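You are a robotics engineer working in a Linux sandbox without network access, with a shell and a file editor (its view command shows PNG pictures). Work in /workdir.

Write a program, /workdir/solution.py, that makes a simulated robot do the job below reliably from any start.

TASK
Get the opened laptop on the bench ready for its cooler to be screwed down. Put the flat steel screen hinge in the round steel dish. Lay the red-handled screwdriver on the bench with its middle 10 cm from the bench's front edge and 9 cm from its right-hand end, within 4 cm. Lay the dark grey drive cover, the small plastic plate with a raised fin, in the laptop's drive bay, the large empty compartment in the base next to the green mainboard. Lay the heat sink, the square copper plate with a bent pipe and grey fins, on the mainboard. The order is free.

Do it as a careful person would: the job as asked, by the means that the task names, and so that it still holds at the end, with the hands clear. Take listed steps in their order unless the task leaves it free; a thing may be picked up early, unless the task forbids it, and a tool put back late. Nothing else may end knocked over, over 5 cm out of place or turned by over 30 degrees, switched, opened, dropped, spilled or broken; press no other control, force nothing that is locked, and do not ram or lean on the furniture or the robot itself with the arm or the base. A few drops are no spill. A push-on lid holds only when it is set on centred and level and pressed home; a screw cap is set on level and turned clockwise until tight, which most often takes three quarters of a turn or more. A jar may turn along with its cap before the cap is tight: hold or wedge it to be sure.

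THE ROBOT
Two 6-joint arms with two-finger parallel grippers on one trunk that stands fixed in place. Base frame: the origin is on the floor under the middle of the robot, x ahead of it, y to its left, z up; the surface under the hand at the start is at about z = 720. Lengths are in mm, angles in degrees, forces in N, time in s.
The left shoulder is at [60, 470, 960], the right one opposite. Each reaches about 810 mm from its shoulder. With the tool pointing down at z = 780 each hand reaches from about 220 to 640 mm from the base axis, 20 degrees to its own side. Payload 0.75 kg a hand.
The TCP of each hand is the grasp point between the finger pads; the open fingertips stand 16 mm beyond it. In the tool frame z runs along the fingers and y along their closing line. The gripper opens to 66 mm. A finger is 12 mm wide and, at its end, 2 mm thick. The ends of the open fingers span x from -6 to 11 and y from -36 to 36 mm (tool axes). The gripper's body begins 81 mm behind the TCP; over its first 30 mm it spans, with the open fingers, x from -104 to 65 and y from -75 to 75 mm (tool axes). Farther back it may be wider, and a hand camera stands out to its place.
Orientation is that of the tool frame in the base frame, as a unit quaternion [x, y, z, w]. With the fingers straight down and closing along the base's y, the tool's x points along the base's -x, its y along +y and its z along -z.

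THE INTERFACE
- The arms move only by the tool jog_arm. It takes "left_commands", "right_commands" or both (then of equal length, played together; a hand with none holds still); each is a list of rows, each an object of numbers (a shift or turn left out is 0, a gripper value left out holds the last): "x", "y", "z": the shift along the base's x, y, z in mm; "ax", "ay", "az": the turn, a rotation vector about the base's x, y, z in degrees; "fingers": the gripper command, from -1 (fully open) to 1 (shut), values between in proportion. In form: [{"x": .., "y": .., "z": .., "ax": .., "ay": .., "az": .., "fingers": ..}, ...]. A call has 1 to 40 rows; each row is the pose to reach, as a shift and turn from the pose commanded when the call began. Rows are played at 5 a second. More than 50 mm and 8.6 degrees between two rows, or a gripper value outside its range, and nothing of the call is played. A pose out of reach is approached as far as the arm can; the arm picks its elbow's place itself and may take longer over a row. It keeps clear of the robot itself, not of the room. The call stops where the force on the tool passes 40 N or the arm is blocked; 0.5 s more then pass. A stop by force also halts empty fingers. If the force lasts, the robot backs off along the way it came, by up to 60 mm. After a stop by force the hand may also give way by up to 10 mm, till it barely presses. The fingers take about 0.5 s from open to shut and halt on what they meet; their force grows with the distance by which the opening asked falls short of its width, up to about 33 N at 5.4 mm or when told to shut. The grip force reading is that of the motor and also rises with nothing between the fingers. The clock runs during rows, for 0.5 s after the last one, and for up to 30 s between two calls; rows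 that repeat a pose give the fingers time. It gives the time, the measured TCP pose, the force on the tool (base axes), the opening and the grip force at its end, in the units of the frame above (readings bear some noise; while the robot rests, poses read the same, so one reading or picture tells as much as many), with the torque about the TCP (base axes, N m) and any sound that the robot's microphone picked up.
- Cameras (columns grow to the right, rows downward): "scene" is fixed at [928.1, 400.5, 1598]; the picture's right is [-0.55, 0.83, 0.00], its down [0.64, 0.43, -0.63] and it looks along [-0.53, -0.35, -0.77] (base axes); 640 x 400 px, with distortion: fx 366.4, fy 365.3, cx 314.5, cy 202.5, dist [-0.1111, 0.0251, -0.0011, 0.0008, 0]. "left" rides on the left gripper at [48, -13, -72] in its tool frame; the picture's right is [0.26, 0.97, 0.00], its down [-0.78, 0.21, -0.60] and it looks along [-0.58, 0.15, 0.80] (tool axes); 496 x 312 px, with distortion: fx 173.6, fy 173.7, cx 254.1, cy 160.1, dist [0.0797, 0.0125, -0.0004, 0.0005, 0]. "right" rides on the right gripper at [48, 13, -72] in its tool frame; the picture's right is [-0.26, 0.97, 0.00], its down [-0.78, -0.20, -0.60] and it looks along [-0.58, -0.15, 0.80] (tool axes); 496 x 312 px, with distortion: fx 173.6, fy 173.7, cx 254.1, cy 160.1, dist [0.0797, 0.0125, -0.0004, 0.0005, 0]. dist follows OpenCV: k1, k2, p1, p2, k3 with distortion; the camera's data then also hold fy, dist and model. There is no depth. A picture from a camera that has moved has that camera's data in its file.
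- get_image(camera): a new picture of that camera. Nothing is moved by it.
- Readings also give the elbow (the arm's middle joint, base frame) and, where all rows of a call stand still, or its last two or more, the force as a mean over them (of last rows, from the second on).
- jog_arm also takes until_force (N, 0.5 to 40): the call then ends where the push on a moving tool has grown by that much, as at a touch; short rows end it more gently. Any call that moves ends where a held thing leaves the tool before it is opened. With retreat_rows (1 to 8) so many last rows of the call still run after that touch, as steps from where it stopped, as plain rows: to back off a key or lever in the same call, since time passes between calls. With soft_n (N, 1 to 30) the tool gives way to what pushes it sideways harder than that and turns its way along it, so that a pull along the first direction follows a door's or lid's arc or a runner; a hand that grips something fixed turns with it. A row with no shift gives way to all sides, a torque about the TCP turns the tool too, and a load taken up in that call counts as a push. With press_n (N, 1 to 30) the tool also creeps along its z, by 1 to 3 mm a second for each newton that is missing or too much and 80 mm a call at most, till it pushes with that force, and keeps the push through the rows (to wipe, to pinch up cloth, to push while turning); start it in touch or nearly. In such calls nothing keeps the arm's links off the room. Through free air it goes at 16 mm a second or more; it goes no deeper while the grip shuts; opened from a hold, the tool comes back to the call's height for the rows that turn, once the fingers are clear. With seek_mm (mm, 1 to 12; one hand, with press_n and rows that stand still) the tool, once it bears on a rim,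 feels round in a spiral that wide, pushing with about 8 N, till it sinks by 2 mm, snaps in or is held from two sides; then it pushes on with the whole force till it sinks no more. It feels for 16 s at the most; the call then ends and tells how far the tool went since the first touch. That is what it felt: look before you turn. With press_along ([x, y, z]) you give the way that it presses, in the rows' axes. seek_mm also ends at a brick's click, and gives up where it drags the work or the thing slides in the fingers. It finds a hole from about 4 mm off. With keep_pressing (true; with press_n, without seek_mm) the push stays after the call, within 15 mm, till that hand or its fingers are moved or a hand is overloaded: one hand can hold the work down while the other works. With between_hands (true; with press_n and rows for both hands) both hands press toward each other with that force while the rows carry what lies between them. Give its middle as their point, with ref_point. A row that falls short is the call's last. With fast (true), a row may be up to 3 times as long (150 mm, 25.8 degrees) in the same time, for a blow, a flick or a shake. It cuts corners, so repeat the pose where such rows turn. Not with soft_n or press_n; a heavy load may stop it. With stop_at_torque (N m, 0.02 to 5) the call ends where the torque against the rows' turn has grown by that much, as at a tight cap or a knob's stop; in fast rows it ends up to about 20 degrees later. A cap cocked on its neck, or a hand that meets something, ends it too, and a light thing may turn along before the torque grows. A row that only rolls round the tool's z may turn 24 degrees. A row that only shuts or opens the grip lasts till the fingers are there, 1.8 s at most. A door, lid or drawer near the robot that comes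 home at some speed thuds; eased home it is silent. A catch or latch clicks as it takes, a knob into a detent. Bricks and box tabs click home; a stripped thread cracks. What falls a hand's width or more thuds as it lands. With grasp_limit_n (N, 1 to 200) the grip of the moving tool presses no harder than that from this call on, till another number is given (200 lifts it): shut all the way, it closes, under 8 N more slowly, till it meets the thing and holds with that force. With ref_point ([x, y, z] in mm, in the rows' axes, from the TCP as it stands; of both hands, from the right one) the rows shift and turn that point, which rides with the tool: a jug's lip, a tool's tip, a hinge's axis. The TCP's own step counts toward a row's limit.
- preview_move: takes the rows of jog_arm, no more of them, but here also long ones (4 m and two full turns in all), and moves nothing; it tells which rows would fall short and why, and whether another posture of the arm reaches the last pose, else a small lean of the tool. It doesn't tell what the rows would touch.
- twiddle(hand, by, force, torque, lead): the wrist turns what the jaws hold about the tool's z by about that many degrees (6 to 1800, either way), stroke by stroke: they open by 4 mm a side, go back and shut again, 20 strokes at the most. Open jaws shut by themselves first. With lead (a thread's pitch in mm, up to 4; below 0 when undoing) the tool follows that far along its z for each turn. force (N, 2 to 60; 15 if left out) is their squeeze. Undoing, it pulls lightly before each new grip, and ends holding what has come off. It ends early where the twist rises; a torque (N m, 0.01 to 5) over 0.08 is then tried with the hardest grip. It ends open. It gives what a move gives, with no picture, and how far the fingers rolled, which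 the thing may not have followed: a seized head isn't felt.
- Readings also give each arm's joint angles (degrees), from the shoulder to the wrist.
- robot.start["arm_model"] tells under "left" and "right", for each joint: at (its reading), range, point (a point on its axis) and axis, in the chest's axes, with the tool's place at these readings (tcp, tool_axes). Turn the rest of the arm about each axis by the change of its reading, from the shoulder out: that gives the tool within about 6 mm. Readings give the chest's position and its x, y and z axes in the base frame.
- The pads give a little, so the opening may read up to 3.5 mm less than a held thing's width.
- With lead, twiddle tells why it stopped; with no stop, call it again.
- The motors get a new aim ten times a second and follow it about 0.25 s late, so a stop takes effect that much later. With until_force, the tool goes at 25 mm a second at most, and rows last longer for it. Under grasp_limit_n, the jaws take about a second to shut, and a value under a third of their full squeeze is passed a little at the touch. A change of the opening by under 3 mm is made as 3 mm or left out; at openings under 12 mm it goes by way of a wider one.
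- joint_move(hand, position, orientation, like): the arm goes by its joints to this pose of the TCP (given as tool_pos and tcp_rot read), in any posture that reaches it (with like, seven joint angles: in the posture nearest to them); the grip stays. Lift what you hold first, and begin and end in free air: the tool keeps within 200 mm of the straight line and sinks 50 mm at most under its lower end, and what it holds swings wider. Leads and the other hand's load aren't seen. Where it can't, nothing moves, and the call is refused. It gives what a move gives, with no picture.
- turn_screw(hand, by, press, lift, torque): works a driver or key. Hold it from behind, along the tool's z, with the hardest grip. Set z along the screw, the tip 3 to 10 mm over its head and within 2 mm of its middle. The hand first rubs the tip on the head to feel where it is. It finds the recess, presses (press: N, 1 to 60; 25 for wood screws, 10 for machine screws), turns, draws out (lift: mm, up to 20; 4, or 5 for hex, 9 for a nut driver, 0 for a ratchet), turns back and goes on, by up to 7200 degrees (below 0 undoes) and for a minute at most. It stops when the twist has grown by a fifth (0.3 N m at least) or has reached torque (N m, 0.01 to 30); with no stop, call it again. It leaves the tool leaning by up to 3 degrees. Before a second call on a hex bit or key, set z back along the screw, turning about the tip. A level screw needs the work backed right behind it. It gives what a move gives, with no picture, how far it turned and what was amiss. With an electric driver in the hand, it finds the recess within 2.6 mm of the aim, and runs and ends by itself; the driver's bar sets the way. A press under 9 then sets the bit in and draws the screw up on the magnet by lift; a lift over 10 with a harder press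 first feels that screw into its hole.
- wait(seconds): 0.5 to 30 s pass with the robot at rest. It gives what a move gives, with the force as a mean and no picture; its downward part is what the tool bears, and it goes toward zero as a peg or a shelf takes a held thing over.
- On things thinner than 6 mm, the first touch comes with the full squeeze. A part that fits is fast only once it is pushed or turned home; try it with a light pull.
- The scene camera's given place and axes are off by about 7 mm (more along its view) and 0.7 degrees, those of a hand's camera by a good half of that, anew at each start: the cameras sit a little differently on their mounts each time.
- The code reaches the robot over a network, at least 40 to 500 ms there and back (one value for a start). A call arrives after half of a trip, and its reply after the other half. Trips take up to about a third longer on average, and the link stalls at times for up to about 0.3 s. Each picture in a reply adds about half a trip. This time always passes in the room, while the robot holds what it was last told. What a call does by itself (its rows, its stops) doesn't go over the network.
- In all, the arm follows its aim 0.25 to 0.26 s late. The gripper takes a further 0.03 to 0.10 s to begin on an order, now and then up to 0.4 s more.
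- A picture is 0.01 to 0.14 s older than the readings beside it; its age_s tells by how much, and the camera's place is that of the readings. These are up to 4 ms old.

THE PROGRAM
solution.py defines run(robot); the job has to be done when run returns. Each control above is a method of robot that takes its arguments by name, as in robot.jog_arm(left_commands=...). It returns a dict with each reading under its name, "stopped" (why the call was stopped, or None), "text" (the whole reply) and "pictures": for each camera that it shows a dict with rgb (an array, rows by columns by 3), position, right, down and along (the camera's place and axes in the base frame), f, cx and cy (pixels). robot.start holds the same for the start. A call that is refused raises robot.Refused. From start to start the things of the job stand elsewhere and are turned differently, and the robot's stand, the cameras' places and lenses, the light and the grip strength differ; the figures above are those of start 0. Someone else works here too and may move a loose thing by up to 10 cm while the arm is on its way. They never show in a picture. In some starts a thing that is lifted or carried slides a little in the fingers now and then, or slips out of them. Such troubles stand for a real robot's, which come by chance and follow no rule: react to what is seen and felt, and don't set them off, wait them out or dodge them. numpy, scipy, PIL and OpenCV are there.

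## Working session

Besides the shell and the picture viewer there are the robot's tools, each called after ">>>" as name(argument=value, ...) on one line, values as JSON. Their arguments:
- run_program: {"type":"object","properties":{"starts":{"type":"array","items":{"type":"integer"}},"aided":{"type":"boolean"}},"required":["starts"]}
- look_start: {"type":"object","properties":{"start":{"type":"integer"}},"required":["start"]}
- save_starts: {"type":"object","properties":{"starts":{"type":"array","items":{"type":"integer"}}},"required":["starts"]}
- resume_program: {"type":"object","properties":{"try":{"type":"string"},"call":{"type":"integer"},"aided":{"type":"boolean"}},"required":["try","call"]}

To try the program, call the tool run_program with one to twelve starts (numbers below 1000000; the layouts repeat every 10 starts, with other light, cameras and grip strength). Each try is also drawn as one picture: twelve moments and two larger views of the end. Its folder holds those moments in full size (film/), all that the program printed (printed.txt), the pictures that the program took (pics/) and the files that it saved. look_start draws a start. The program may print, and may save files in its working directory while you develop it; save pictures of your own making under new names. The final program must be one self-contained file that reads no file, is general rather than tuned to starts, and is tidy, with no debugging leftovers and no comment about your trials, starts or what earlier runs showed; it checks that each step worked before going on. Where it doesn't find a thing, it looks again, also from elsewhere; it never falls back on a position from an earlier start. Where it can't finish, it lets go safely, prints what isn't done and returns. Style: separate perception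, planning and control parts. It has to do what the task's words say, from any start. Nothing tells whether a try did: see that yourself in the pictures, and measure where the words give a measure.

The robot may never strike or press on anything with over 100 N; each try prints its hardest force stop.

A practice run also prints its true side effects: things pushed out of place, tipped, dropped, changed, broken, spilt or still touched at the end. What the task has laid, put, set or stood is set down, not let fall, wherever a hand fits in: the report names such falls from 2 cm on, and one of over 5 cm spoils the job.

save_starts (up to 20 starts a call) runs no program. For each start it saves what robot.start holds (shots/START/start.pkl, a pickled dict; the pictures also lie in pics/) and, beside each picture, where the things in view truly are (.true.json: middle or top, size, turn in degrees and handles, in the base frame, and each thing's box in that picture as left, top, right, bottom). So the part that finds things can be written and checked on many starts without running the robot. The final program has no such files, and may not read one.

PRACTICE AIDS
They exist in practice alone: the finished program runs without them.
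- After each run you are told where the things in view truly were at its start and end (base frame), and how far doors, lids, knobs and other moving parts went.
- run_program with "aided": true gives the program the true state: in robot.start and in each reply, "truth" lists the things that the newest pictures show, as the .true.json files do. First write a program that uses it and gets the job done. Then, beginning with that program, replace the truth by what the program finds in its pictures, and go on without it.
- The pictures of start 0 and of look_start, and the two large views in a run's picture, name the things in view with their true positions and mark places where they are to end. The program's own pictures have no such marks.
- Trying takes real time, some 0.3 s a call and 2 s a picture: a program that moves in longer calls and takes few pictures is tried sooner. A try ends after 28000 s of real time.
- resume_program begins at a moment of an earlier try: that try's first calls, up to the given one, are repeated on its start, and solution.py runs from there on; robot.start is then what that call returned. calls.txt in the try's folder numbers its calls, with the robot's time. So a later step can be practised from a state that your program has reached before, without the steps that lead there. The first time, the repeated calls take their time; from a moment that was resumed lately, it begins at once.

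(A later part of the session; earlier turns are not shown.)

View /workdir/dev/m.png

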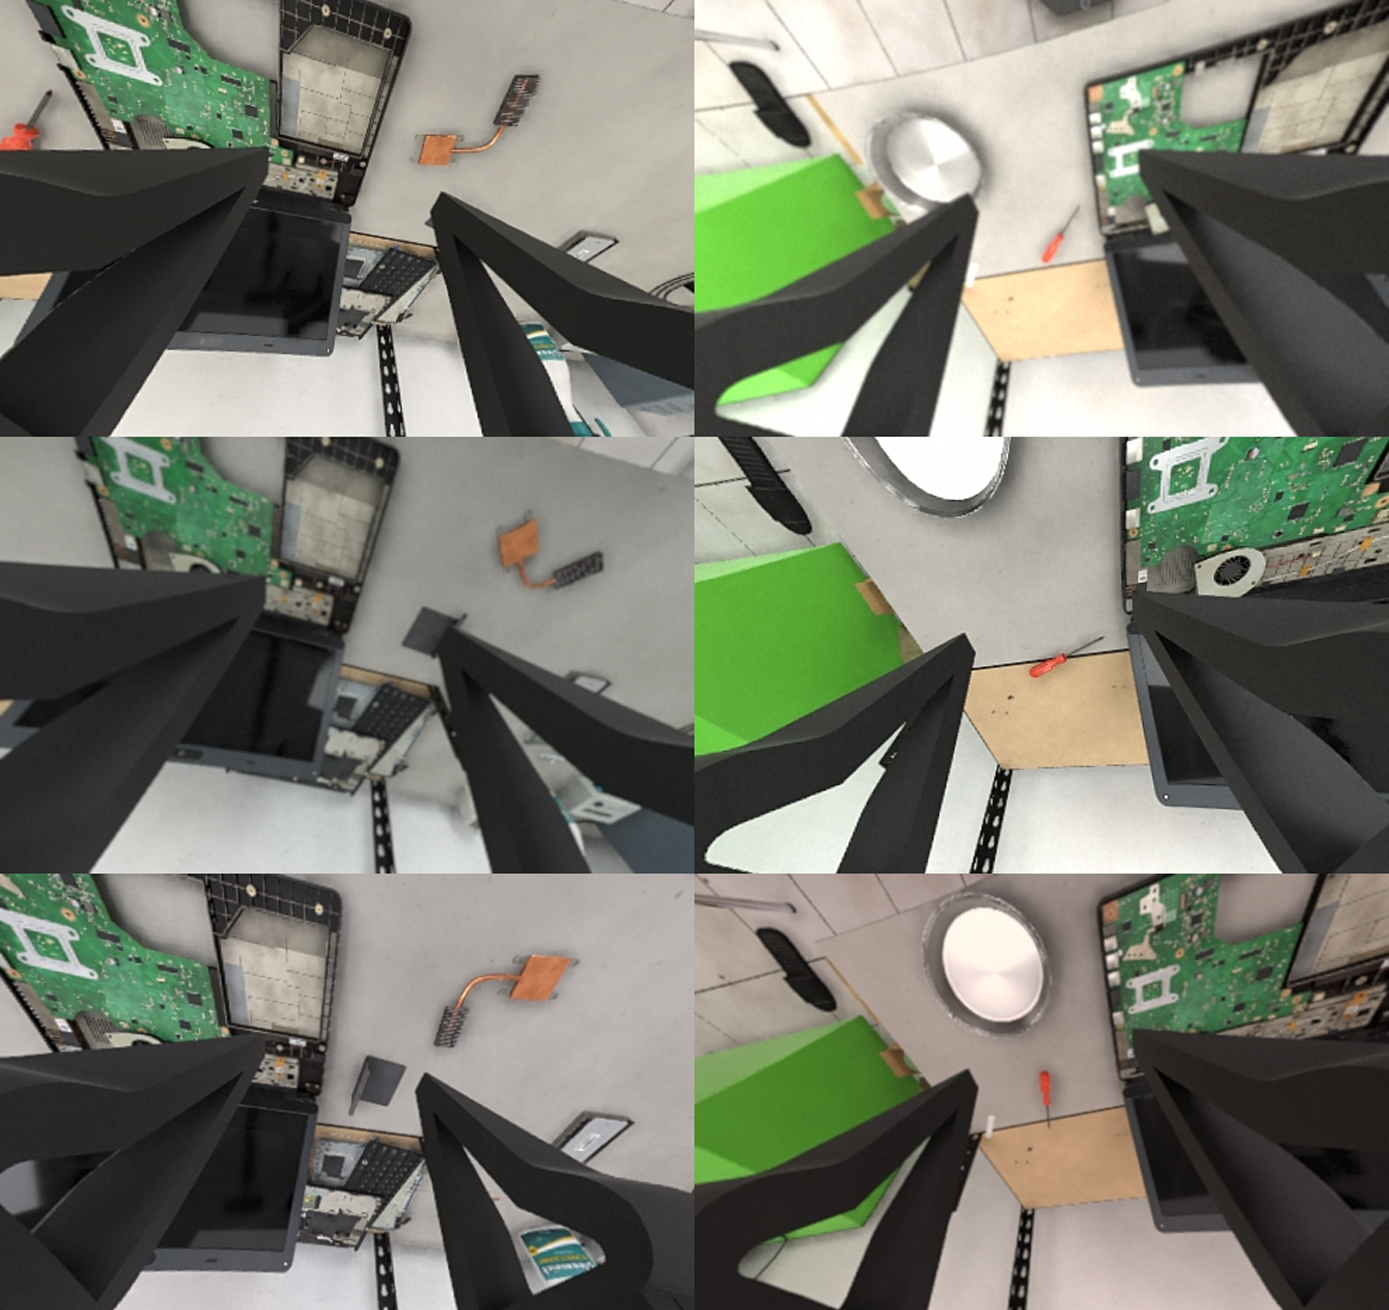

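```bash
cd /workdir; python3 -c "
import cv2,numpy as np
m=cv2.imread('runs/002_start1/pics/000_scene.png')
cv2.imwrite('dev/m.png',cv2.resize(m,None,fx=2,fy=2,interpolation=cv2.INTER_CUBIC))
"; ls -R runs
```

```text
runs:
002_start1

runs/002_start1:
pics

runs/002_start1/pics:
000_left.json
000_left.png
000_right.json
000_right.png
000_scene.json
000_scene.png
```

View /workdir/dev/m.png

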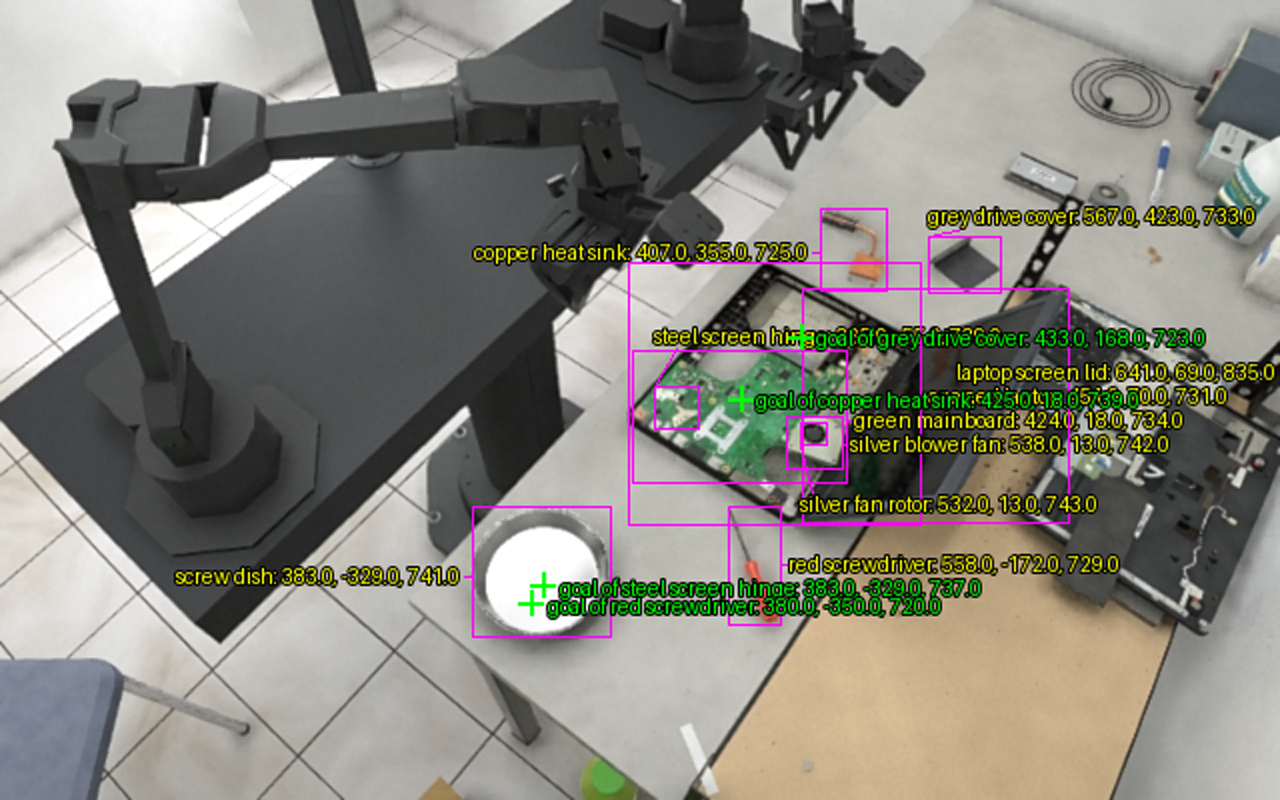

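```bash
cd /workdir; cat > dev/base.py <<'EOF'
import pickle, time
import numpy as np
from scipy.spatial.transform import Rotation as Rot
LOG=[]
def down(yaw=0.0, pitch=0.0):
    return Rot.from_euler('z',yaw,degrees=True)*Rot.from_euler('y',pitch,degrees=True)*Rot.from_quat([0,1,0,0])
class R:
    def __init__(s,robot):
        s.r=robot; s.last=robot.start; s.log('start',robot.start)
    def log(s,tag,rep):
        LOG.append((tag,dict(rep)))
        if 'left_tool_pos' in rep: s.last=rep
    def pose(s,h):
        return np.array(s.last[h+'_tool_pos'],float),Rot.from_quat(s.last[h+'_tcp_rot'])
    def go(s,h,p,q=None,f=None,step=40,tag='',**kw):
        p0,q0=s.pose(h)
        d=np.array(p,float)-p0
        rv=(q*q0.inv()).as_rotvec(degrees=True) if q is not None else np.zeros(3)
        n=int(max(1,np.ceil(np.linalg.norm(d)/step),np.ceil(np.linalg.norm(rv)/8)))
        rows=[]
        for i in range(1,n+1):
            t=i/n
            r=dict(zip(('x','y','z','ax','ay','az'),map(float,np.r_[d*t,rv*t])))
            if f is not None: r['fingers']=f
            rows.append(r)
        t0=time.time()
        rep=s.r.jog_arm(**{h+'_commands':rows},**kw)
        s.log(tag,rep)
        p1,q1=s.pose(h)
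        print(len(LOG)-1,tag,h,'t',rep['time_s'],'err',(p1-p).round(1),'rerr',(q1*q.inv()).as_rotvec(degrees=True).round(1) if q is not None else '', 'F',rep[h+'_contact_force'],'w',rep[h+'_gripper_width'],rep['stopped'],list(rep['pictures']),round(time.time()-t0,1))
        return rep
    def save(s):
        pickle.dump(LOG,open('log.pkl','wb'))
def truth(rep,name):
    for t in rep['truth']:
        if t['name']==name: return t
EOF
cat dev/base.py > solution.py; cat >> solution.py <<'EOF'
def run(robot):
    r=R(robot)
    T={t['name']:t for t in (robot.start['truth']['things'] if isinstance(robot.start['truth'],dict) else robot.start['truth'])}
    print(robot.start['truth'])
    try:
        hx,hy,_=T['steel screen hinge']['centre']
        sx,sy,_=T['copper heat sink']['centre']
        cx,cy,_=T['grey drive cover']['centre']
        r.go('left',[sx,sy,950],down(),tag='sink')
        print(r.last['text'])
        for z in (880,820,780): r.go('left',[sx,sy,z],down(),tag='sink')
        r.go('left',[cx,cy,860],down(),tag='cover')
        r.go('left',[cx,cy,800],down(),tag='cover')
        r.go('left',[cx,cy,800],down(-60),tag='cover')
        r.go('left',[400,350,950],down(),tag='park')
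        for z in (950,880,820,780): r.go('right',[hx,hy,z],down(),tag='hinge')
        r.go('right',[hx,hy,780],down(60),tag='hinge')
        r.go('right',[hx,hy,780],down(-60),tag='hinge')
        r.go('right',[hx,hy,860],down(),tag='hinge')
        r.go('right',[hx+60,hy+80,860],down(),tag='board')
        r.go('right',[400,-300,900],down(),tag='dish')
        dx,dy,_=T['red screwdriver']['centre']
        r.go('right',[dx-30,dy-30,850],down(),tag='driver')
        r.go('right',[dx-30,dy-30,790],down(),tag='driver')
        r.go('right',[400,-300,950],down(),tag='park')
        r.go('left',[430,170,950],down(),tag='bay')
        r.go('left',[430,170,860],down(),tag='bay')
        r.go('left',[430,170,800],down(),tag='bay')
        r.go('left',[430,170,950],down(),tag='bay')
    finally:
        r.save()
EOF
```

```text
(no output)
```

>>> run_program(starts=[0], aided=true)

```text
start 0: the program ran to its end; ended at 38 s after 24 calls; force stops 0; side effects: none; picture: runs/003_start0/film.png
truly, at the start (base frame, mm): steel screen hinge middle [365.0, -55.0, 739.0], turned -90.0 degrees; screw dish middle [385.0, -327.0, 741.0], turned 144.0 degrees; red screwdriver middle [584.0, -197.0, 729.0], turned -157.0 degrees; repair bench top [638.0, 383.0, 720.0], turned -90.0 degrees; grey drive cover middle [571.0, 440.0, 733.0], turned -121.0 degrees; laptop drive bay top [433.0, 168.0, 723.0], turned -90.0 degrees; copper heat sink middle [409.0, 367.0, 725.0], turned -66.0 degrees; green mainboard middle [424.0, 18.0, 734.0], turned -90.0 degrees; silver fan rotor middle [532.0, 13.0, 743.0], turned to 0.0 degrees (shut 0.0, open 360.0); silver blower fan middle [538.0, 13.0, 742.0], turned -76.0 degrees; opened laptop middle [451.0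, 70.0, 731.0], turned -90.0 degrees; laptop screen lid middle [641.0, 69.0, 835.0], turned to 124.0 degrees (shut 0.0, open 124.0)
truly, at the end (base frame, mm): steel screen hinge middle [365.0, -55.0, 739.0], turned -90.0 degrees; screw dish middle [385.0, -327.0, 741.0], turned 144.0 degrees; red screwdriver middle [584.0, -197.0, 729.0], turned -157.0 degrees; repair bench top [638.0, 383.0, 720.0], turned -90.0 degrees; grey drive cover middle [571.0, 440.0, 733.0], turned -121.0 degrees; laptop drive bay top [433.0, 168.0, 723.0], turned -90.0 degrees; copper heat sink middle [482.0, 408.0, 725.0], turned -64.0 degrees; green mainboard middle [424.0, 18.0, 734.0], turned -90.0 degrees; opened laptop middle [451.0, 70.0, 731.0], turned -90.0 degrees; silver fan plug middle [534.0, 86.0, 740.0], turned -78.0 degrees; laptop screen lid middle [641.0, 69.0, 835.0], turned to 124.0 degrees (shut 0.0, open 124.0); silver fan rotor middle [532.0, 13.0, 743.0], turned to 0.0 degrees (shut 0.0, open 360.0); silver blower fan middle [538.0, 13.0, 742.0], turned -76.0 degrees; white ribbon cable middle [632.0, -381.0, 721.0], its own corners [[598.0, -367.0, 720.0], [659.0, -405.0, 720.0], [666.0, -395.0, 720.0], [605.0, -357.0, 720.0]], 100% lying open; white antenna wire middle [694.0, 254.0, 721.0]
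truly, parts that move: silver fan rotor turns from 0 (shut) to 360 (open) degrees: 0 at the start, 0 to 0 on the way, 0 at the end; laptop screen lid turns from 0 (shut) to 124 (open) degrees: 124 at the start, 124 to 124 on the way, 124 at the end
 joints allow a turn about the tool's z of: [190.0, -160.0]
chest position: [-0.1, 0.1, 959.9]
chest axes: [[1.0, 0.0, 0.0], [0.0, 1.0, 0.0], [0.0, 0.0, 1.0]]
2 sink left t 3.3 err [-0.6 -0.1  2.1] rerr [-0.5  0.  -0.1] F [2.5, 0.7, 6.4] w 65.9 None [] 1.1
3 sink left t 4.3 err [-0.1 -0.6  0.5] rerr [ 0.2  0.  -0.2] F [4.3, -0.1, 5.9] w 65.9 None [] 1.0
4 sink left t 5.3 err [ 1.  -1.1  2. ] rerr [0.2 0.2 0.1] F [2.4, -0.9, 5.8] w 65.9 None [] 1.1
5 cover left t 6.9 err [-7.4  0.2 -9.6] rerr [-0.1  0.2  0.3] F [-19.7, 0.6, -0.3] w 65.9 None [] 2.4
6 cover left t 8.0 err [0.3 1.4 3.2] rerr [0.  0.8 0.2] F [-18.7, 0.7, 3.0] w 65.9 None [] 1.2
7 cover left t 10.2 err [3.4 6.1 0.9] rerr [-1.2  0.3  3.1] F [-20.1, 3.7, 9.7] w 65.9 None [] 2.5
8 park left t 12.5 err [  7.5  -4.1 -11.1] rerr [ 1.1  1.  -3.6] F [14.8, -4.7, -1.4] w 65.9 None [] 2.5
9 hinge right t 13.7 err [-2.4 -2.9 -1.3] rerr [-0.2  0.2  0.3] F [-12.9, -18.5, -4.7] w 65.9 None [] 1.5
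10 hinge right t 14.7 err [3.5 5.  7.3] rerr [ 0.8 -0.8 -0.3] F [4.3, 4.3, 5.6] w 65.9 None [] 1.1
11 hinge right t 15.7 err [-1.3 -0.8 -1.2] rerr [ 0.  -0.1  0.2] F [3.0, 4.8, 6.0] w 65.9 None [] 1.1
12 hinge right t 16.5 err [-0.1  0.4  1.6] rerr [-0.2  0.   0.2] F [-0.9, -0.3, 4.2] w 65.9 None [] 0.9
13 hinge right t 18.7 err [-1.2 -2.5 -3.2] rerr [-0.   0.8 -0.4] F [1.3, 2.2, 2.2] w 65.9 None [] 2.5
14 hinge right t 22.3 err [-0.7 -3.2 -2.8] rerr [-1.3  0.2  0.2] F [-11.8, -18.3, 2.1] w 65.9 None [] 3.2
15 hinge right t 24.5 err [ -3.1  -2.1 -22. ] rerr [-1.7  2.3 -0.2] F [1.8, 3.8, -6.1] w 65.9 None [] 1.6
16 board right t 25.8 err [ -8.7 -12.3  15.1] rerr [ 1.3 -0.7  0. ] F [-5.1, -7.4, 1.2] w 65.9 None [] 1.2
17 dish right t 28.4 err [-2.2 -0.8 -4.4] rerr [0.1 1.4 0.2] F [14.9, 7.4, -1.7] w 65.9 None [] 2.2
18 driver right t 29.9 err [-2.3 -1.6  4.5] rerr [ 0.5 -1.  -0.2] F [-22.2, -12.4, -1.3] w 65.9 None [] 1.4
19 driver right t 30.9 err [1.1 0.  1.8] rerr [-0.3  0.3 -0.1] F [-13.0, -6.0, 3.3] w 65.9 None [] 1.1
20 park right t 32.8 err [ 6.2  2.5 -4.2] rerr [0.  0.2 0.3] F [15.2, 7.4, -1.1] w 65.9 None [] 1.6
21 bay left t 34.4 err [-4.5  2.1  7.4] rerr [ 0.1 -1.   0.1] F [-14.3, 11.0, -5.2] w 65.9 None [] 1.7
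22 bay left t 35.5 err [ 3.7 -3.4  6.2] rerr [-0.3 -0.5  0.1] F [2.5, -3.1, 6.0] w 65.9 None [] 1.3
23 bay left t 36.5 err [ 0.8 -0.4  1.3] rerr [-0.1 -0.2  0.2] F [2.4, -3.5, 5.7] w 65.9 None [] 1.2
24 bay left t 37.9 err [ -4.    4.4 -27.7] rerr [1.8 2.2 0. ] F [-0.2, 0.9, -8.9] w 65.9 None [] 1.9
```

```bash
cd /workdir; ls runs/003_start0; head -c 3000 runs/003_start0/printed.txt; cat runs/003_start0/calls.txt | head -5
python3 - <<'EOF'
s=open('dev/base.py').read()
s=s.replace("    def save(s):","""    def snap(s,cam,tag=''):
        rep=s.r.get_image(camera=cam); s.log(tag,rep); return rep
    def gs(s,h,p,q=None,tag='',**kw):
        s.go(h,p,q,tag=tag,**kw); return s.snap(h,tag)
    def save(s):""")
open('dev/base.py','w').write(s)
t=open('solution.py').read()
t=t[t.index('def run(robot)'):].replace('r.go(','r.gs(').replace("print(r.last['text'])","print(LOG[-1][1]['text'], LOG[-1][1].keys())")
open('solution.py','w').write(s+t)
EOF
```

```text
calls.txt
film
film.png
log.pkl
pics
printed.txt
solution.py
[{'name': 'steel screen hinge', 'centre': [365.0, -55.0, 739.0], 'size': [45.0, 66.0, 7.0], 'yaw': -90.0, 'tilt': 0, 'foot_top_z': [736.0, 742.0]}, {'name': 'screw dish', 'centre': [385.0, -327.0, 741.0], 'size': [150.0, 146.0, 42.0], 'yaw': 144.0, 'tilt': 0, 'foot_top_z': [720.0, 762.0]}, {'name': 'red screwdriver', 'centre': [584.0, -197.0, 729.0], 'size': [145.0, 17.0, 19.0], 'yaw': -157.0, 'tilt': 1, 'foot_top_z': [719.0, 739.0]}, {'name': 'repair bench', 'top': [638.0, 383.0, 720.0], 'size': [1643.0, 725.0], 'yaw': -90.0}, {'name': 'grey drive cover', 'centre': [571.0, 440.0, 733.0], 'size': [100.0, 66.0, 26.0], 'yaw': -121.0, 'tilt': 0, 'foot_top_z': [720.0, 746.0]}, {'name': 'laptop drive bay', 'top': [433.0, 168.0, 723.0], 'size': [116.0, 96.0], 'yaw':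 -90.0}, {'name': 'copper heat sink', 'centre': [409.0, 367.0, 725.0], 'size': [130.0, 115.0, 12.0], 'yaw': -66.0, 'tilt': 0, 'foot_top_z': [719.0, 731.0]}, {'name': 'green mainboard', 'centre': [424.0, 18.0, 734.0], 'size': [226.0, 186.0, 12.0], 'yaw': -90.0, 'tilt': 0, 'foot_top_z': [728.0, 740.0]}, {'name': 'silver fan rotor', 'centre': [532.0, 13.0, 743.0], 'moves': 'turns', 'axis': [0.0, 0.0, 1.0], 'pivot': [532.0, 13.0, 738.0], 'now': 0.0, 'shut_open': [0.0, 360.0]}, {'name': 'silver blower fan', 'centre': [538.0, 13.0, 742.0], 'size': [62.0, 62.0, 9.0], 'yaw': -76.0, 'tilt': 0, 'foot_top_z': [738.0, 747.0]}, {'name': 'opened laptop', 'centre': [451.0, 70.0, 731.0], 'size': [340.0, 251.0, 23.0], 'yaw': -90.0, 'tilt': 0, 'foot_top_z': [720.0, 743.0]}, {'name': 'laptop screen lid', 'centre': [641.0, 69.0, 835.0], 'handles': [[700.0, 70.0, 924.0]], 'moves': 'turns', 'axis': [0.0, 1.0, 0.0], 'pivot': [576.0, 70.0, 741.0], 'now': 124.0, 'shut_open': [0.0, 124.0]}]
1 sink left t 2.3 err [-0.9  0.   4.9] rerr [-0.8 -0.5 -0.1] F [1.6, -1.0, 7.1] w 65.9 None [] 1.6
time_s: 2.3
left_tool_pos: [408.1, 367.0, 954.9]
left_tcp_rot: [0.001, 1.0, -0.007, 0.004]
left_contact_force: [1.6, -1.0, 7.1]
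left_moment: [0.16, 0.35, -0.01]
left_gripper_width: 65.9
left_gripper_force: 0.1
left_joint angles: [16.1, 3.6, 0.0, 106.1, 0.7, 69.6, 15.7]
left_elbow: [134.9, 448.1, 1255.9]
right_tool_pos: [330.5, -127.4, 1010.8]
right_tcp_rot: [0.0, 1.0, -0.005, -0.004]
right_contact_force: [-4.9, -5.0, -3.9]
right_moment: [0.3, -0.29, -0.02]
right_gripper_width: 65.9
right_gripper_force: 0.1
right_joint angles: [51.7, 16.0, 0.0, 78.1, 0.1, 86.7, 51.6]
right_elbow: [147.2, -360.1, 1232.1]
left joints allow a turn about the tool's z of: [190.0, -160.0]
chest position: [-0.1, 0.1, 959.9]
chest axes: [[1.0, 0.0, 0.0], [0.0, 1.0, 0.0], [0.0, 0.0, 1.0]]
2 sink left t 3.3 err [-0.6 -0.1  2.1] rerr [-0.5  0.  -0.1] F [2.5, 0.7, 6.4] w 65.9 None [] 1.1
3 sink left t 4.3 err [-0.1 -0.6  0.5] rerr [ 0.2  0.  -0.2] F [4.3, -0.1, 5.9] w 65.9 None [] 1.0
4 sink left t 5.3 err [ 1.  -1.1  2. ] rerr [0.2 0.2 0.1] F [2.4, -0.9, 5.8] w 65.9 None [] 1.1
5 cover left t 6.9 err [-7.4  0.2 -9.6] rerr [-0.1  0.2  0.3] F [-19.7, 0.6, -0.3] w 1 2.3 s jog_arm
2 3.3 s jog_arm
3 4.3 s jog_arm
4 5.3 s jog_arm
5 6.9 s jog_arm
```

>>> run_program(starts=[0], aided=true)

```text
start 0: the program ran to its end; ended at 41 s after 48 calls; force stops 0; side effects: none; picture: runs/004_start0/film.png
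truly, at the start (base frame, mm): steel screen hinge middle [365.0, -55.0, 739.0], turned -90.0 degrees; screw dish middle [385.0, -327.0, 741.0], turned 144.0 degrees; red screwdriver middle [584.0, -197.0, 729.0], turned -157.0 degrees; repair bench top [638.0, 383.0, 720.0], turned -90.0 degrees; grey drive cover middle [571.0, 440.0, 733.0], turned -121.0 degrees; laptop drive bay top [433.0, 168.0, 723.0], turned -90.0 degrees; copper heat sink middle [409.0, 367.0, 725.0], turned -66.0 degrees; green mainboard middle [424.0, 18.0, 734.0], turned -90.0 degrees; silver fan rotor middle [532.0, 13.0, 743.0], turned to 0.0 degrees (shut 0.0, open 360.0); silver blower fan middle [538.0, 13.0, 742.0], turned -76.0 degrees; opened laptop middle [451.0, 70.0, 731.0], turned -90.0 degrees; laptop screen lid middle [641.0, 69.0, 835.0], turned to 124.0 degrees (shut 0.0, open 124.0)
truly, at the end (base frame, mm): steel screen hinge middle [365.0, -55.0, 739.0], turned -90.0 degrees; screw dish middle [385.0, -327.0, 741.0], turned 144.0 degrees; red screwdriver middle [584.0, -197.0, 729.0], turned -157.0 degrees; repair bench top [638.0, 383.0, 720.0], turned -90.0 degrees; grey drive cover middle [571.0, 440.0, 733.0], turned -121.0 degrees; laptop drive bay top [433.0, 168.0, 723.0], turned -90.0 degrees; copper heat sink middle [409.0, 367.0, 725.0], turned -66.0 degrees; green mainboard middle [424.0, 18.0, 734.0], turned -90.0 degrees; opened laptop middle [451.0, 70.0, 731.0], turned -90.0 degrees; silver fan plug middle [534.0, 86.0, 740.0], turned -78.0 degrees; silver fan lead middle [535.0, 62.0, 745.0]; laptop screen lid middle [641.0, 69.0, 835.0], turned to 124.0 degrees (shut 0.0, open 124.0); silver fan rotor middle [532.0, 13.0, 743.0], turned to 0.0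 degrees (shut 0.0, open 360.0); silver blower fan middle [538.0, 13.0, 742.0], turned -76.0 degrees; white ribbon cable middle [632.0, -381.0, 721.0], its own corners [[598.0, -367.0, 720.0], [659.0, -405.0, 720.0], [666.0, -395.0, 720.0], [605.0, -357.0, 720.0]], 100% lying open; white antenna wire middle [694.0, 254.0, 721.0]
truly, parts that move: silver fan rotor turns from 0 (shut) to 360 (open) degrees: 0 at the start, 0 to 0 on the way, 0 at the end; laptop screen lid turns from 0 (shut) to 124 (open) degrees: 124 at the start, 124 to 124 on the way, 124 at the end; mainboard start button slides from 0 (shut) to 1 (open) mm: -0 at the start, -0 to -0 on the way, -0 at the end; grey fan rotor turns from 0 (shut) to 360 (open) degrees: 0 at the start, 0 to 0 on the way, 0 at the end
rr [-0.5 -0.1  5.2] rerr [-0.8 -0.5 -0.1] F [1.5, -1.2, 7.2] w 65.9 None [] 2.7
taken dict_keys(['stopped', 'text', 'taken', 'truth', 'pictures'])
3 sink left t 3.4 err [-1.1  0.2  1.3] rerr [-0.2  0.   0.1] F [2.2, -0.1, 6.7] w 65.9 None [] 1.2
5 sink left t 4.6 err [ 0.3 -1.2  1.3] rerr [-0.1  0.   0. ] F [3.5, -1.6, 6.3] w 65.9 None [] 1.2
7 sink left t 5.7 err [-0.4 -1.   1.7] rerr [ 0.  -0.1  0. ] F [3.0, -2.2, 5.4] w 65.9 None [] 1.1
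9 cover left t 7.4 err [-5.7  0.2 -9.6] rerr [0.1 0.5 0.1] F [-20.1, 0.7, 0.6] w 65.9 None [] 1.9
11 cover left t 8.5 err [-0.2  1.3  3.5] rerr [0.1 1.1 0.1] F [-17.9, 0.0, 3.8] w 65.9 None [] 1.4
13 cover left t 10.8 err [4.5 6.6 0.6] rerr [-1.4  0.   2.7] F [-4.7, 2.4, 9.6] w 65.9 None [] 2.0
15 park left t 13.2 err [  6.2  -4.3 -11.3] rerr [ 1.   0.9 -3. ] F [14.5, -4.1, -1.0] w 65.9 None [] 3.1
17 hinge right t 14.5 err [-2.5 -3.6 -1.1] rerr [-0.2  0.3  0.3] F [-13.0, -17.9, -3.6] w 65.9 None [] 1.7
19 hinge right t 15.7 err [4.2 6.2 7. ] rerr [ 0.6 -0.6 -0.3] F [4.4, 3.6, 5.0] w 65.9 None [] 1.1
21 hinge right t 16.8 err [-1.3 -1.5 -0.6] rerr [ 0.3 -0.3  0.1] F [2.1, 4.2, 5.1] w 65.9 None [] 0.9
23 hinge right t 17.7 err [-2.7 -3.  -2.1] rerr [-0.7  0.3  0.1] F [-8.6, -12.1, 3.9] w 65.9 None [] 0.8
25 hinge right t 20.2 err [-0.9 -1.5 -2. ] rerr [ 0.   1.1 -0.3] F [-8.2, -9.8, 3.5] w 65.9 None [] 2.6
27 hinge right t 23.9 err [ 1.3 -0.9 -0.3] rerr [-1.5  0.1  0.2] F [-12.7, -19.1, 2.5] w 65.9 None [] 4.3
29 hinge right t 26.2 err [ -3.8  -2.3 -23.6] rerr [-1.9  2.1 -0.1] F [-2.4, -3.3, -8.9] w 65.9 None [] 1.7
31 board right t 27.8 err [-10.4 -10.9  15. ] rerr [ 1.4 -0.7  0.1] F [-9.1, -11.6, 1.0] w 65.9 None [] 1.5
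33 dish right t 30.4 err [-0.4 -1.6 -3.4] rerr [ 0.2  0.9 -0.2] F [14.5, 8.0, -2.0] w 65.9 None [] 2.4
35 driver right t 32.1 err [-2.  -1.7  4.2] rerr [ 0.3 -0.6 -0.1] F [-22.9, -12.1, -1.3] w 65.9 None [] 1.6
37 driver right t 33.2 err [3.8 1.5 6.2] rerr [ 0.3 -0.6  0.2] F [7.0, 3.2, 5.0] w 65.9 None [] 1.0
39 park right t 35.2 err [ 2.8  0.3 -7.5] rerr [-0.3  0.6  0. ] F [14.5, 5.1, -0.5] w 65.9 None [] 1.7
41 bay left t 36.9 err [-4.1  2.9  6.6] rerr [ 0.  -0.8 -0.1] F [-14.7, 12.1, -4.3] w 65.9 None [] 1.8
43 bay left t 38.2 err [ 2.9 -4.3  7. ] rerr [-0.3 -0.6  0.1] F [3.5, -2.9, 5.5] w 65.9 None [] 1.6
45 bay left t 39.3 err [ 1.2 -0.9  1.1] rerr [0.  0.  0.2] F [2.4, -2.8, 4.5] w 65.9 None [] 1.2
47 bay left t 40.9 err [ -4.    4.9 -27.5] rerr [1.6 2.1 0.2] F [-0.6, 1.4, -8.4] w 65.9 None [] 1.2
```

```bash
cd /workdir; cat > dev/mont.py <<'EOF'
import sys,pickle,cv2,numpy as np
def mont(ims,cols=3,scale=1.0,out='dev/m.png'):
    h=max(i.shape[0] for i in ims);w=max(i.shape[1] for i in ims)
    ims=[cv2.copyMakeBorder(i,0,h-i.shape[0],0,w-i.shape[1],cv2.BORDER_CONSTANT) for i in ims]
    while len(ims)%cols: ims.append(np.zeros_like(ims[0]))
    m=np.vstack([np.hstack(ims[i:i+cols]) for i in range(0,len(ims),cols)])
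    if scale!=1: m=cv2.resize(m,None,fx=scale,fy=scale,interpolation=cv2.INTER_CUBIC if scale>1 else cv2.INTER_AREA)
    cv2.imwrite(out,m)
if __name__=='__main__':
    L=pickle.load(open(sys.argv[1]+'/log.pkl','rb'))
    idx=[int(a) for a in sys.argv[2].split(',')]
    ims=[]
    for i in idx:
        for c,p in L[i][1]['pictures'].items():
            im=np.ascontiguousarray(p['rgb'][:,:,::-1]); cv2.putText(im,f'{i} {L[i][0]}',(3,im.shape[0]-5),0,0.5,(0,255,255),1); ims.append(im)
    mont(ims,int(sys.argv[3]),float(sys.argv[4]))
EOF
python3 dev/mont.py runs/004_start0 4,6,8,12,14,22,24,26 2 1.5
```

```text
(no output)
```

View /workdir/dev/m.png

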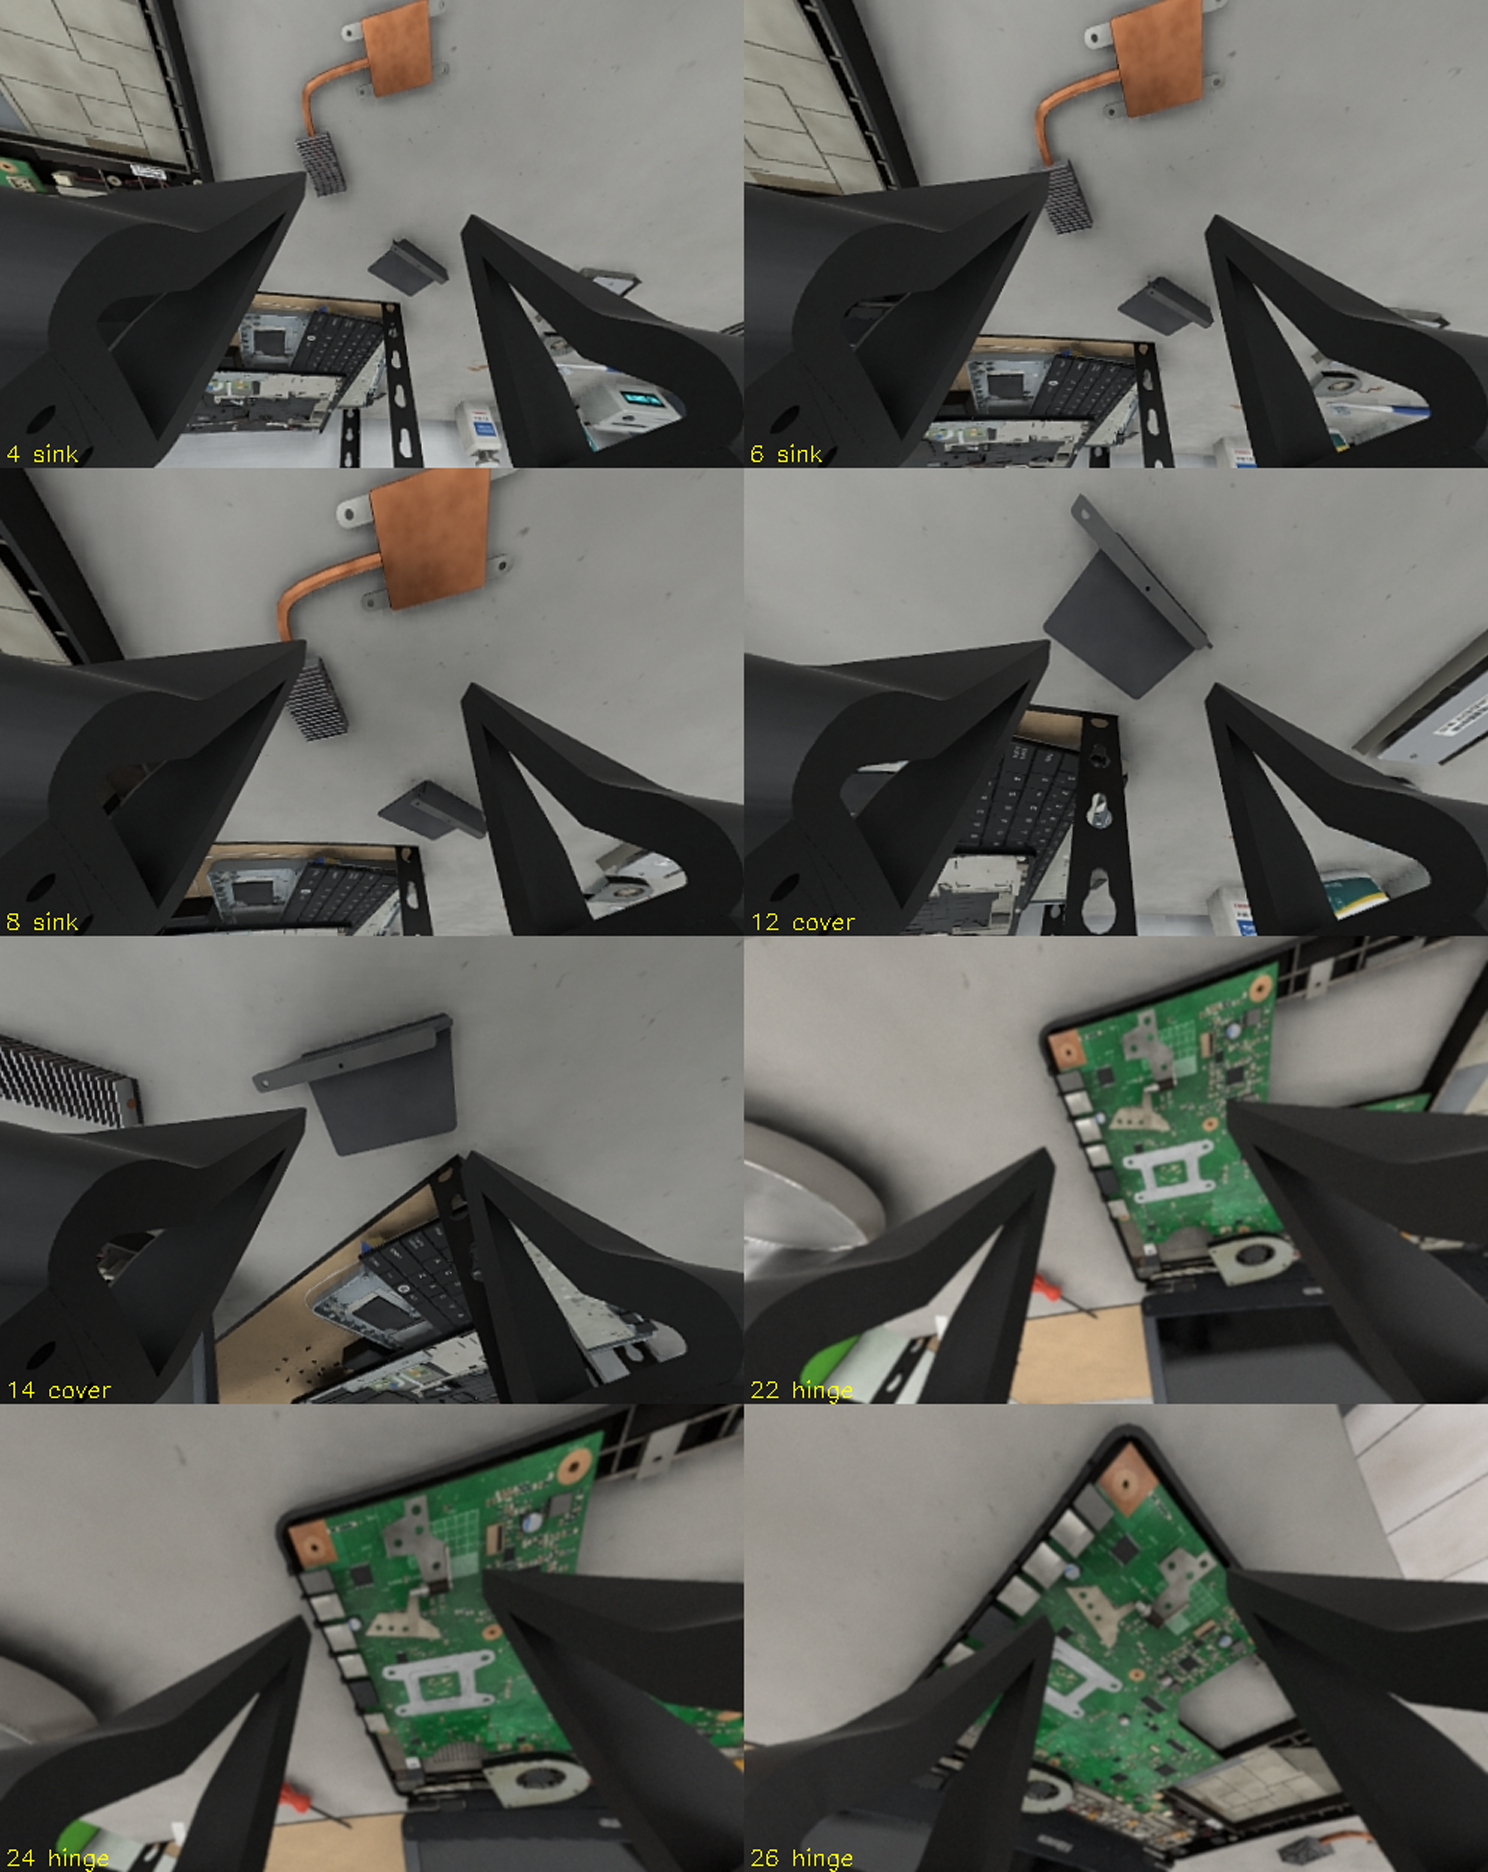

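```bash
cd /workdir; python3 dev/mont.py runs/004_start0 18,32,34,36,38,42,44,46 2 1.4
```

```text
(no output)
```

View /workdir/dev/m.png

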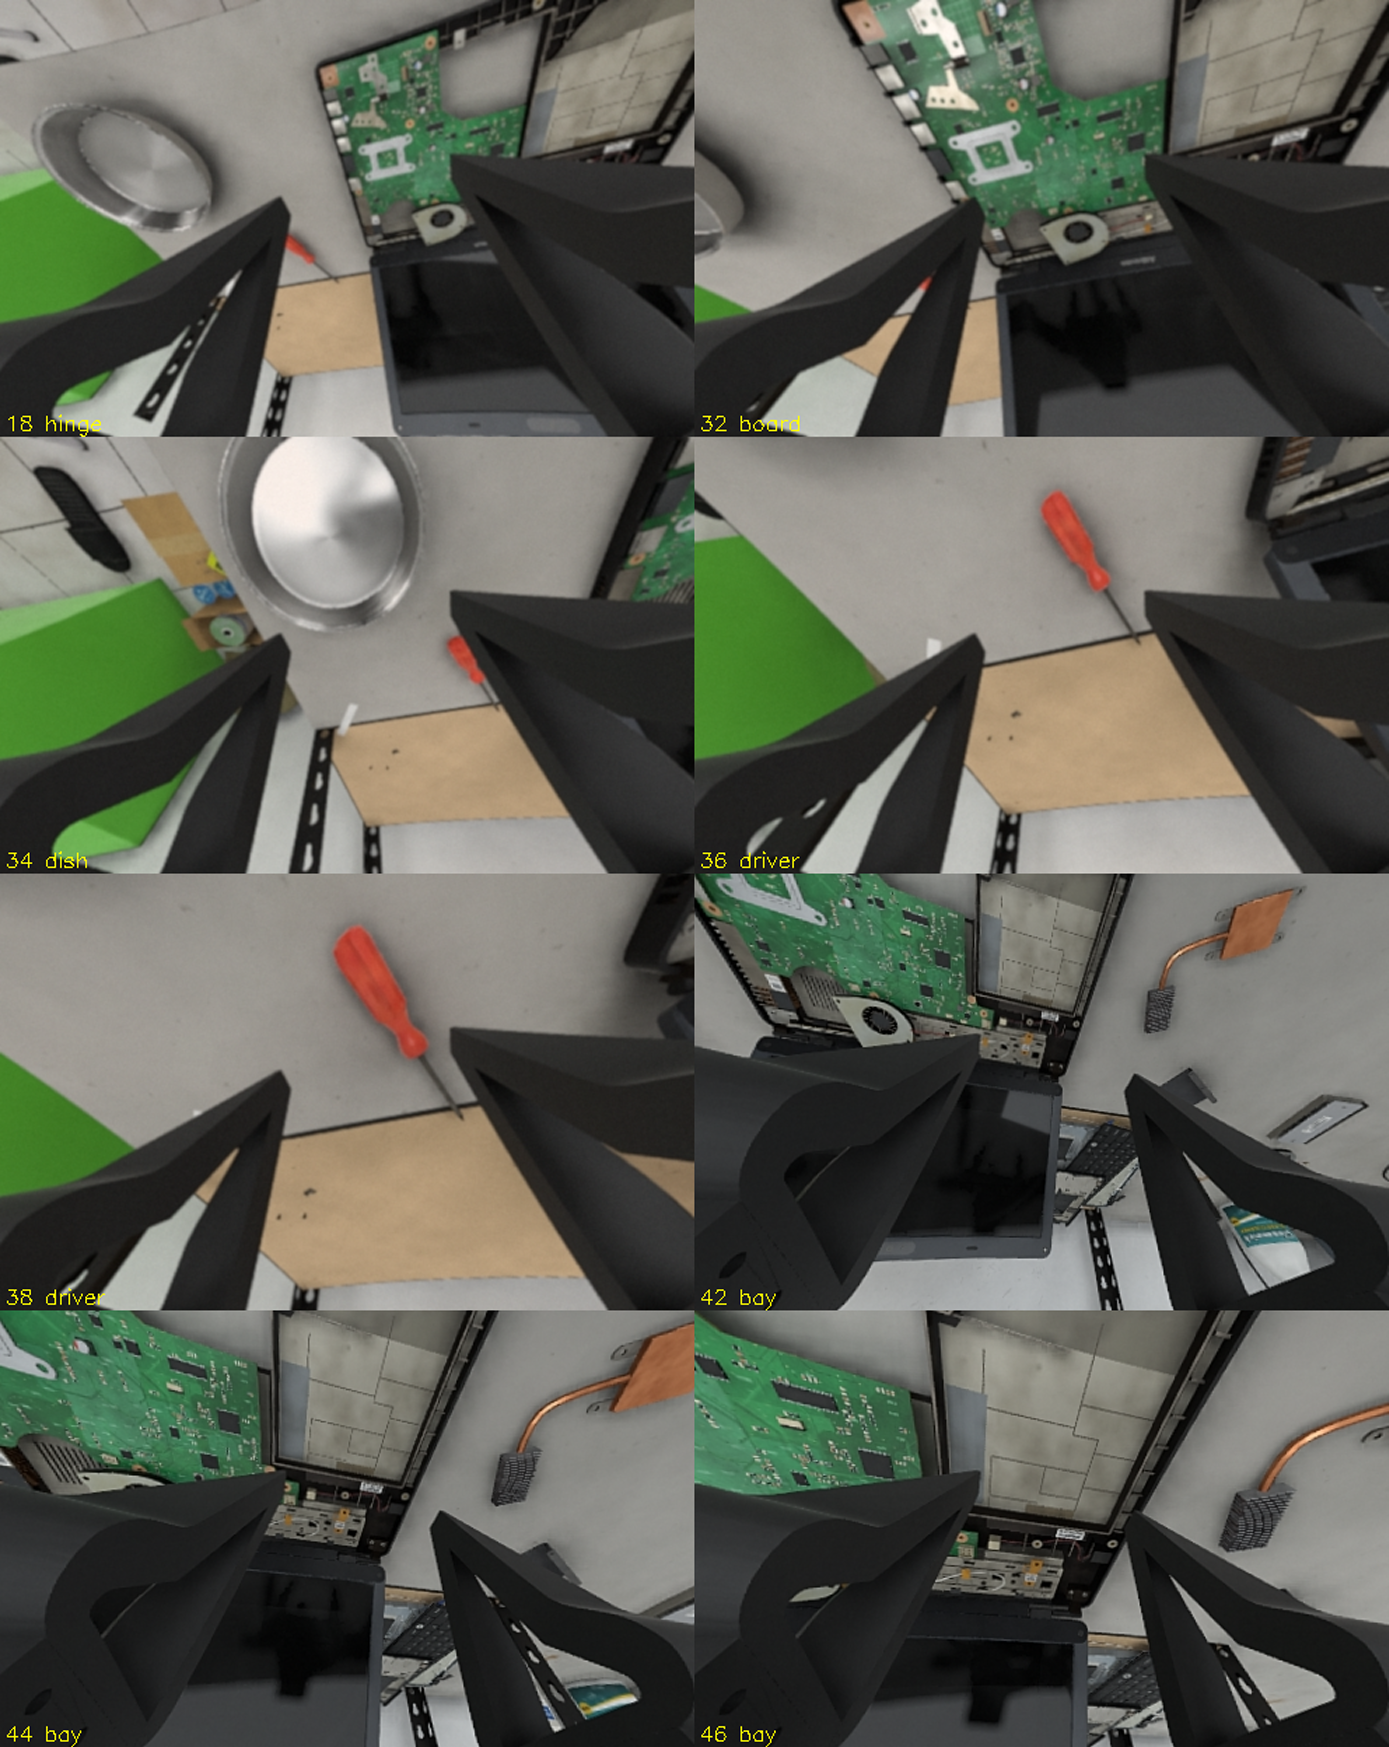

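```bash
cd /workdir; cat > dev/geo.py <<'EOF'
import numpy as np, cv2, pickle
from scipy.spatial.transform import Rotation as Rot
class Cam:
    def __init__(s,p):
        s.rgb=p['rgb']; s.pos=np.array(p['position'],float)
        R=np.array([p['right'],p['down'],p['along']],float).T
        u,_,vt=np.linalg.svd(R); s.R=u@vt
        s.K=np.array([[p['f'],0,p['cx']],[0,p.get('fy',p['f']),p['cy']],[0,0,1.]]); s.dist=np.array(p['dist'],float)
    def project(s,P):
        P=np.asarray(P,float); c=(P-s.pos)@s.R
        z=np.maximum(c[...,2],1e-3); x=c[...,0]/z; y=c[...,1]/z
        k1,k2,p1,p2,k3=s.dist; r2=np.minimum(x*x+y*y,4); g=1+r2*(k1+r2*(k2+r2*k3))
        u=x*g+2*p1*x*y+p2*(r2+2*x*x); v=y*g+p1*(r2+2*y*y)+2*p2*x*y
        return np.stack([u*s.K[0,0]+s.K[0,2],v*s.K[1,1]+s.K[1,2]],-1)
    def rays(s,uv):
        uv=np.asarray(uv,float).reshape(-1,1,2)
        n=cv2.undistortPointsIter(uv,s.K,s.dist,None,None,(3,30,1e-8)).reshape(-1,2)
        return np.c_[n,np.ones(len(n))]@s.R.T
    def hit(s,uv,z):
        d=s.rays(uv); return s.pos+d*((z-s.pos[2])/d[:,2])[:,None]
    def ortho(s,x0,x1,y0,y1,z,res=1.0,interp=cv2.INTER_CUBIC):
        # rows: x decreasing, cols: y decreasing (view from above, robot at the bottom)
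        X,Y=np.meshgrid(np.arange(x1,x0,-res),np.arange(y1,y0,-res),indexing='ij')
        uv=s.project(np.stack([X,Y,np.full_like(X,z,dtype=float)],-1)).astype(np.float32)
        return cv2.remap(s.rgb,uv[...,0],uv[...,1],interp)
def load(run): return pickle.load(open(f'/workdir/runs/{run}/log.pkl','rb'))
EOF
cat > dev/t1.py <<'EOF'
from geo import *; from mont import mont
L=load('004_start0')
ims=[]
for i,c in [(0,'scene'),(0,'left'),(0,'right'),(18,'right'),(20,'right'),(22,'right'),(26,'right'),(32,'right'),(42,'left')]:
    C=Cam(L[i][1]['pictures'][c]); im=C.ortho(250,620,-180,320,736)[:,:,::-1].copy()
    cv2.rectangle(im,(320-240,620-576),(320+100,620-325),(255,0,255),1)
    cv2.rectangle(im,(320+55-22,620-365-33),(320+55+22,620-365+33),(255,0,255),1)
    cv2.putText(im,f'{i}{c}',(3,15),0,0.5,(0,255,255),1)
    ims.append(im)
mont(ims,3,1,'m.png')
EOF
cd dev; python3 t1.py
```

```text
(no output)
```

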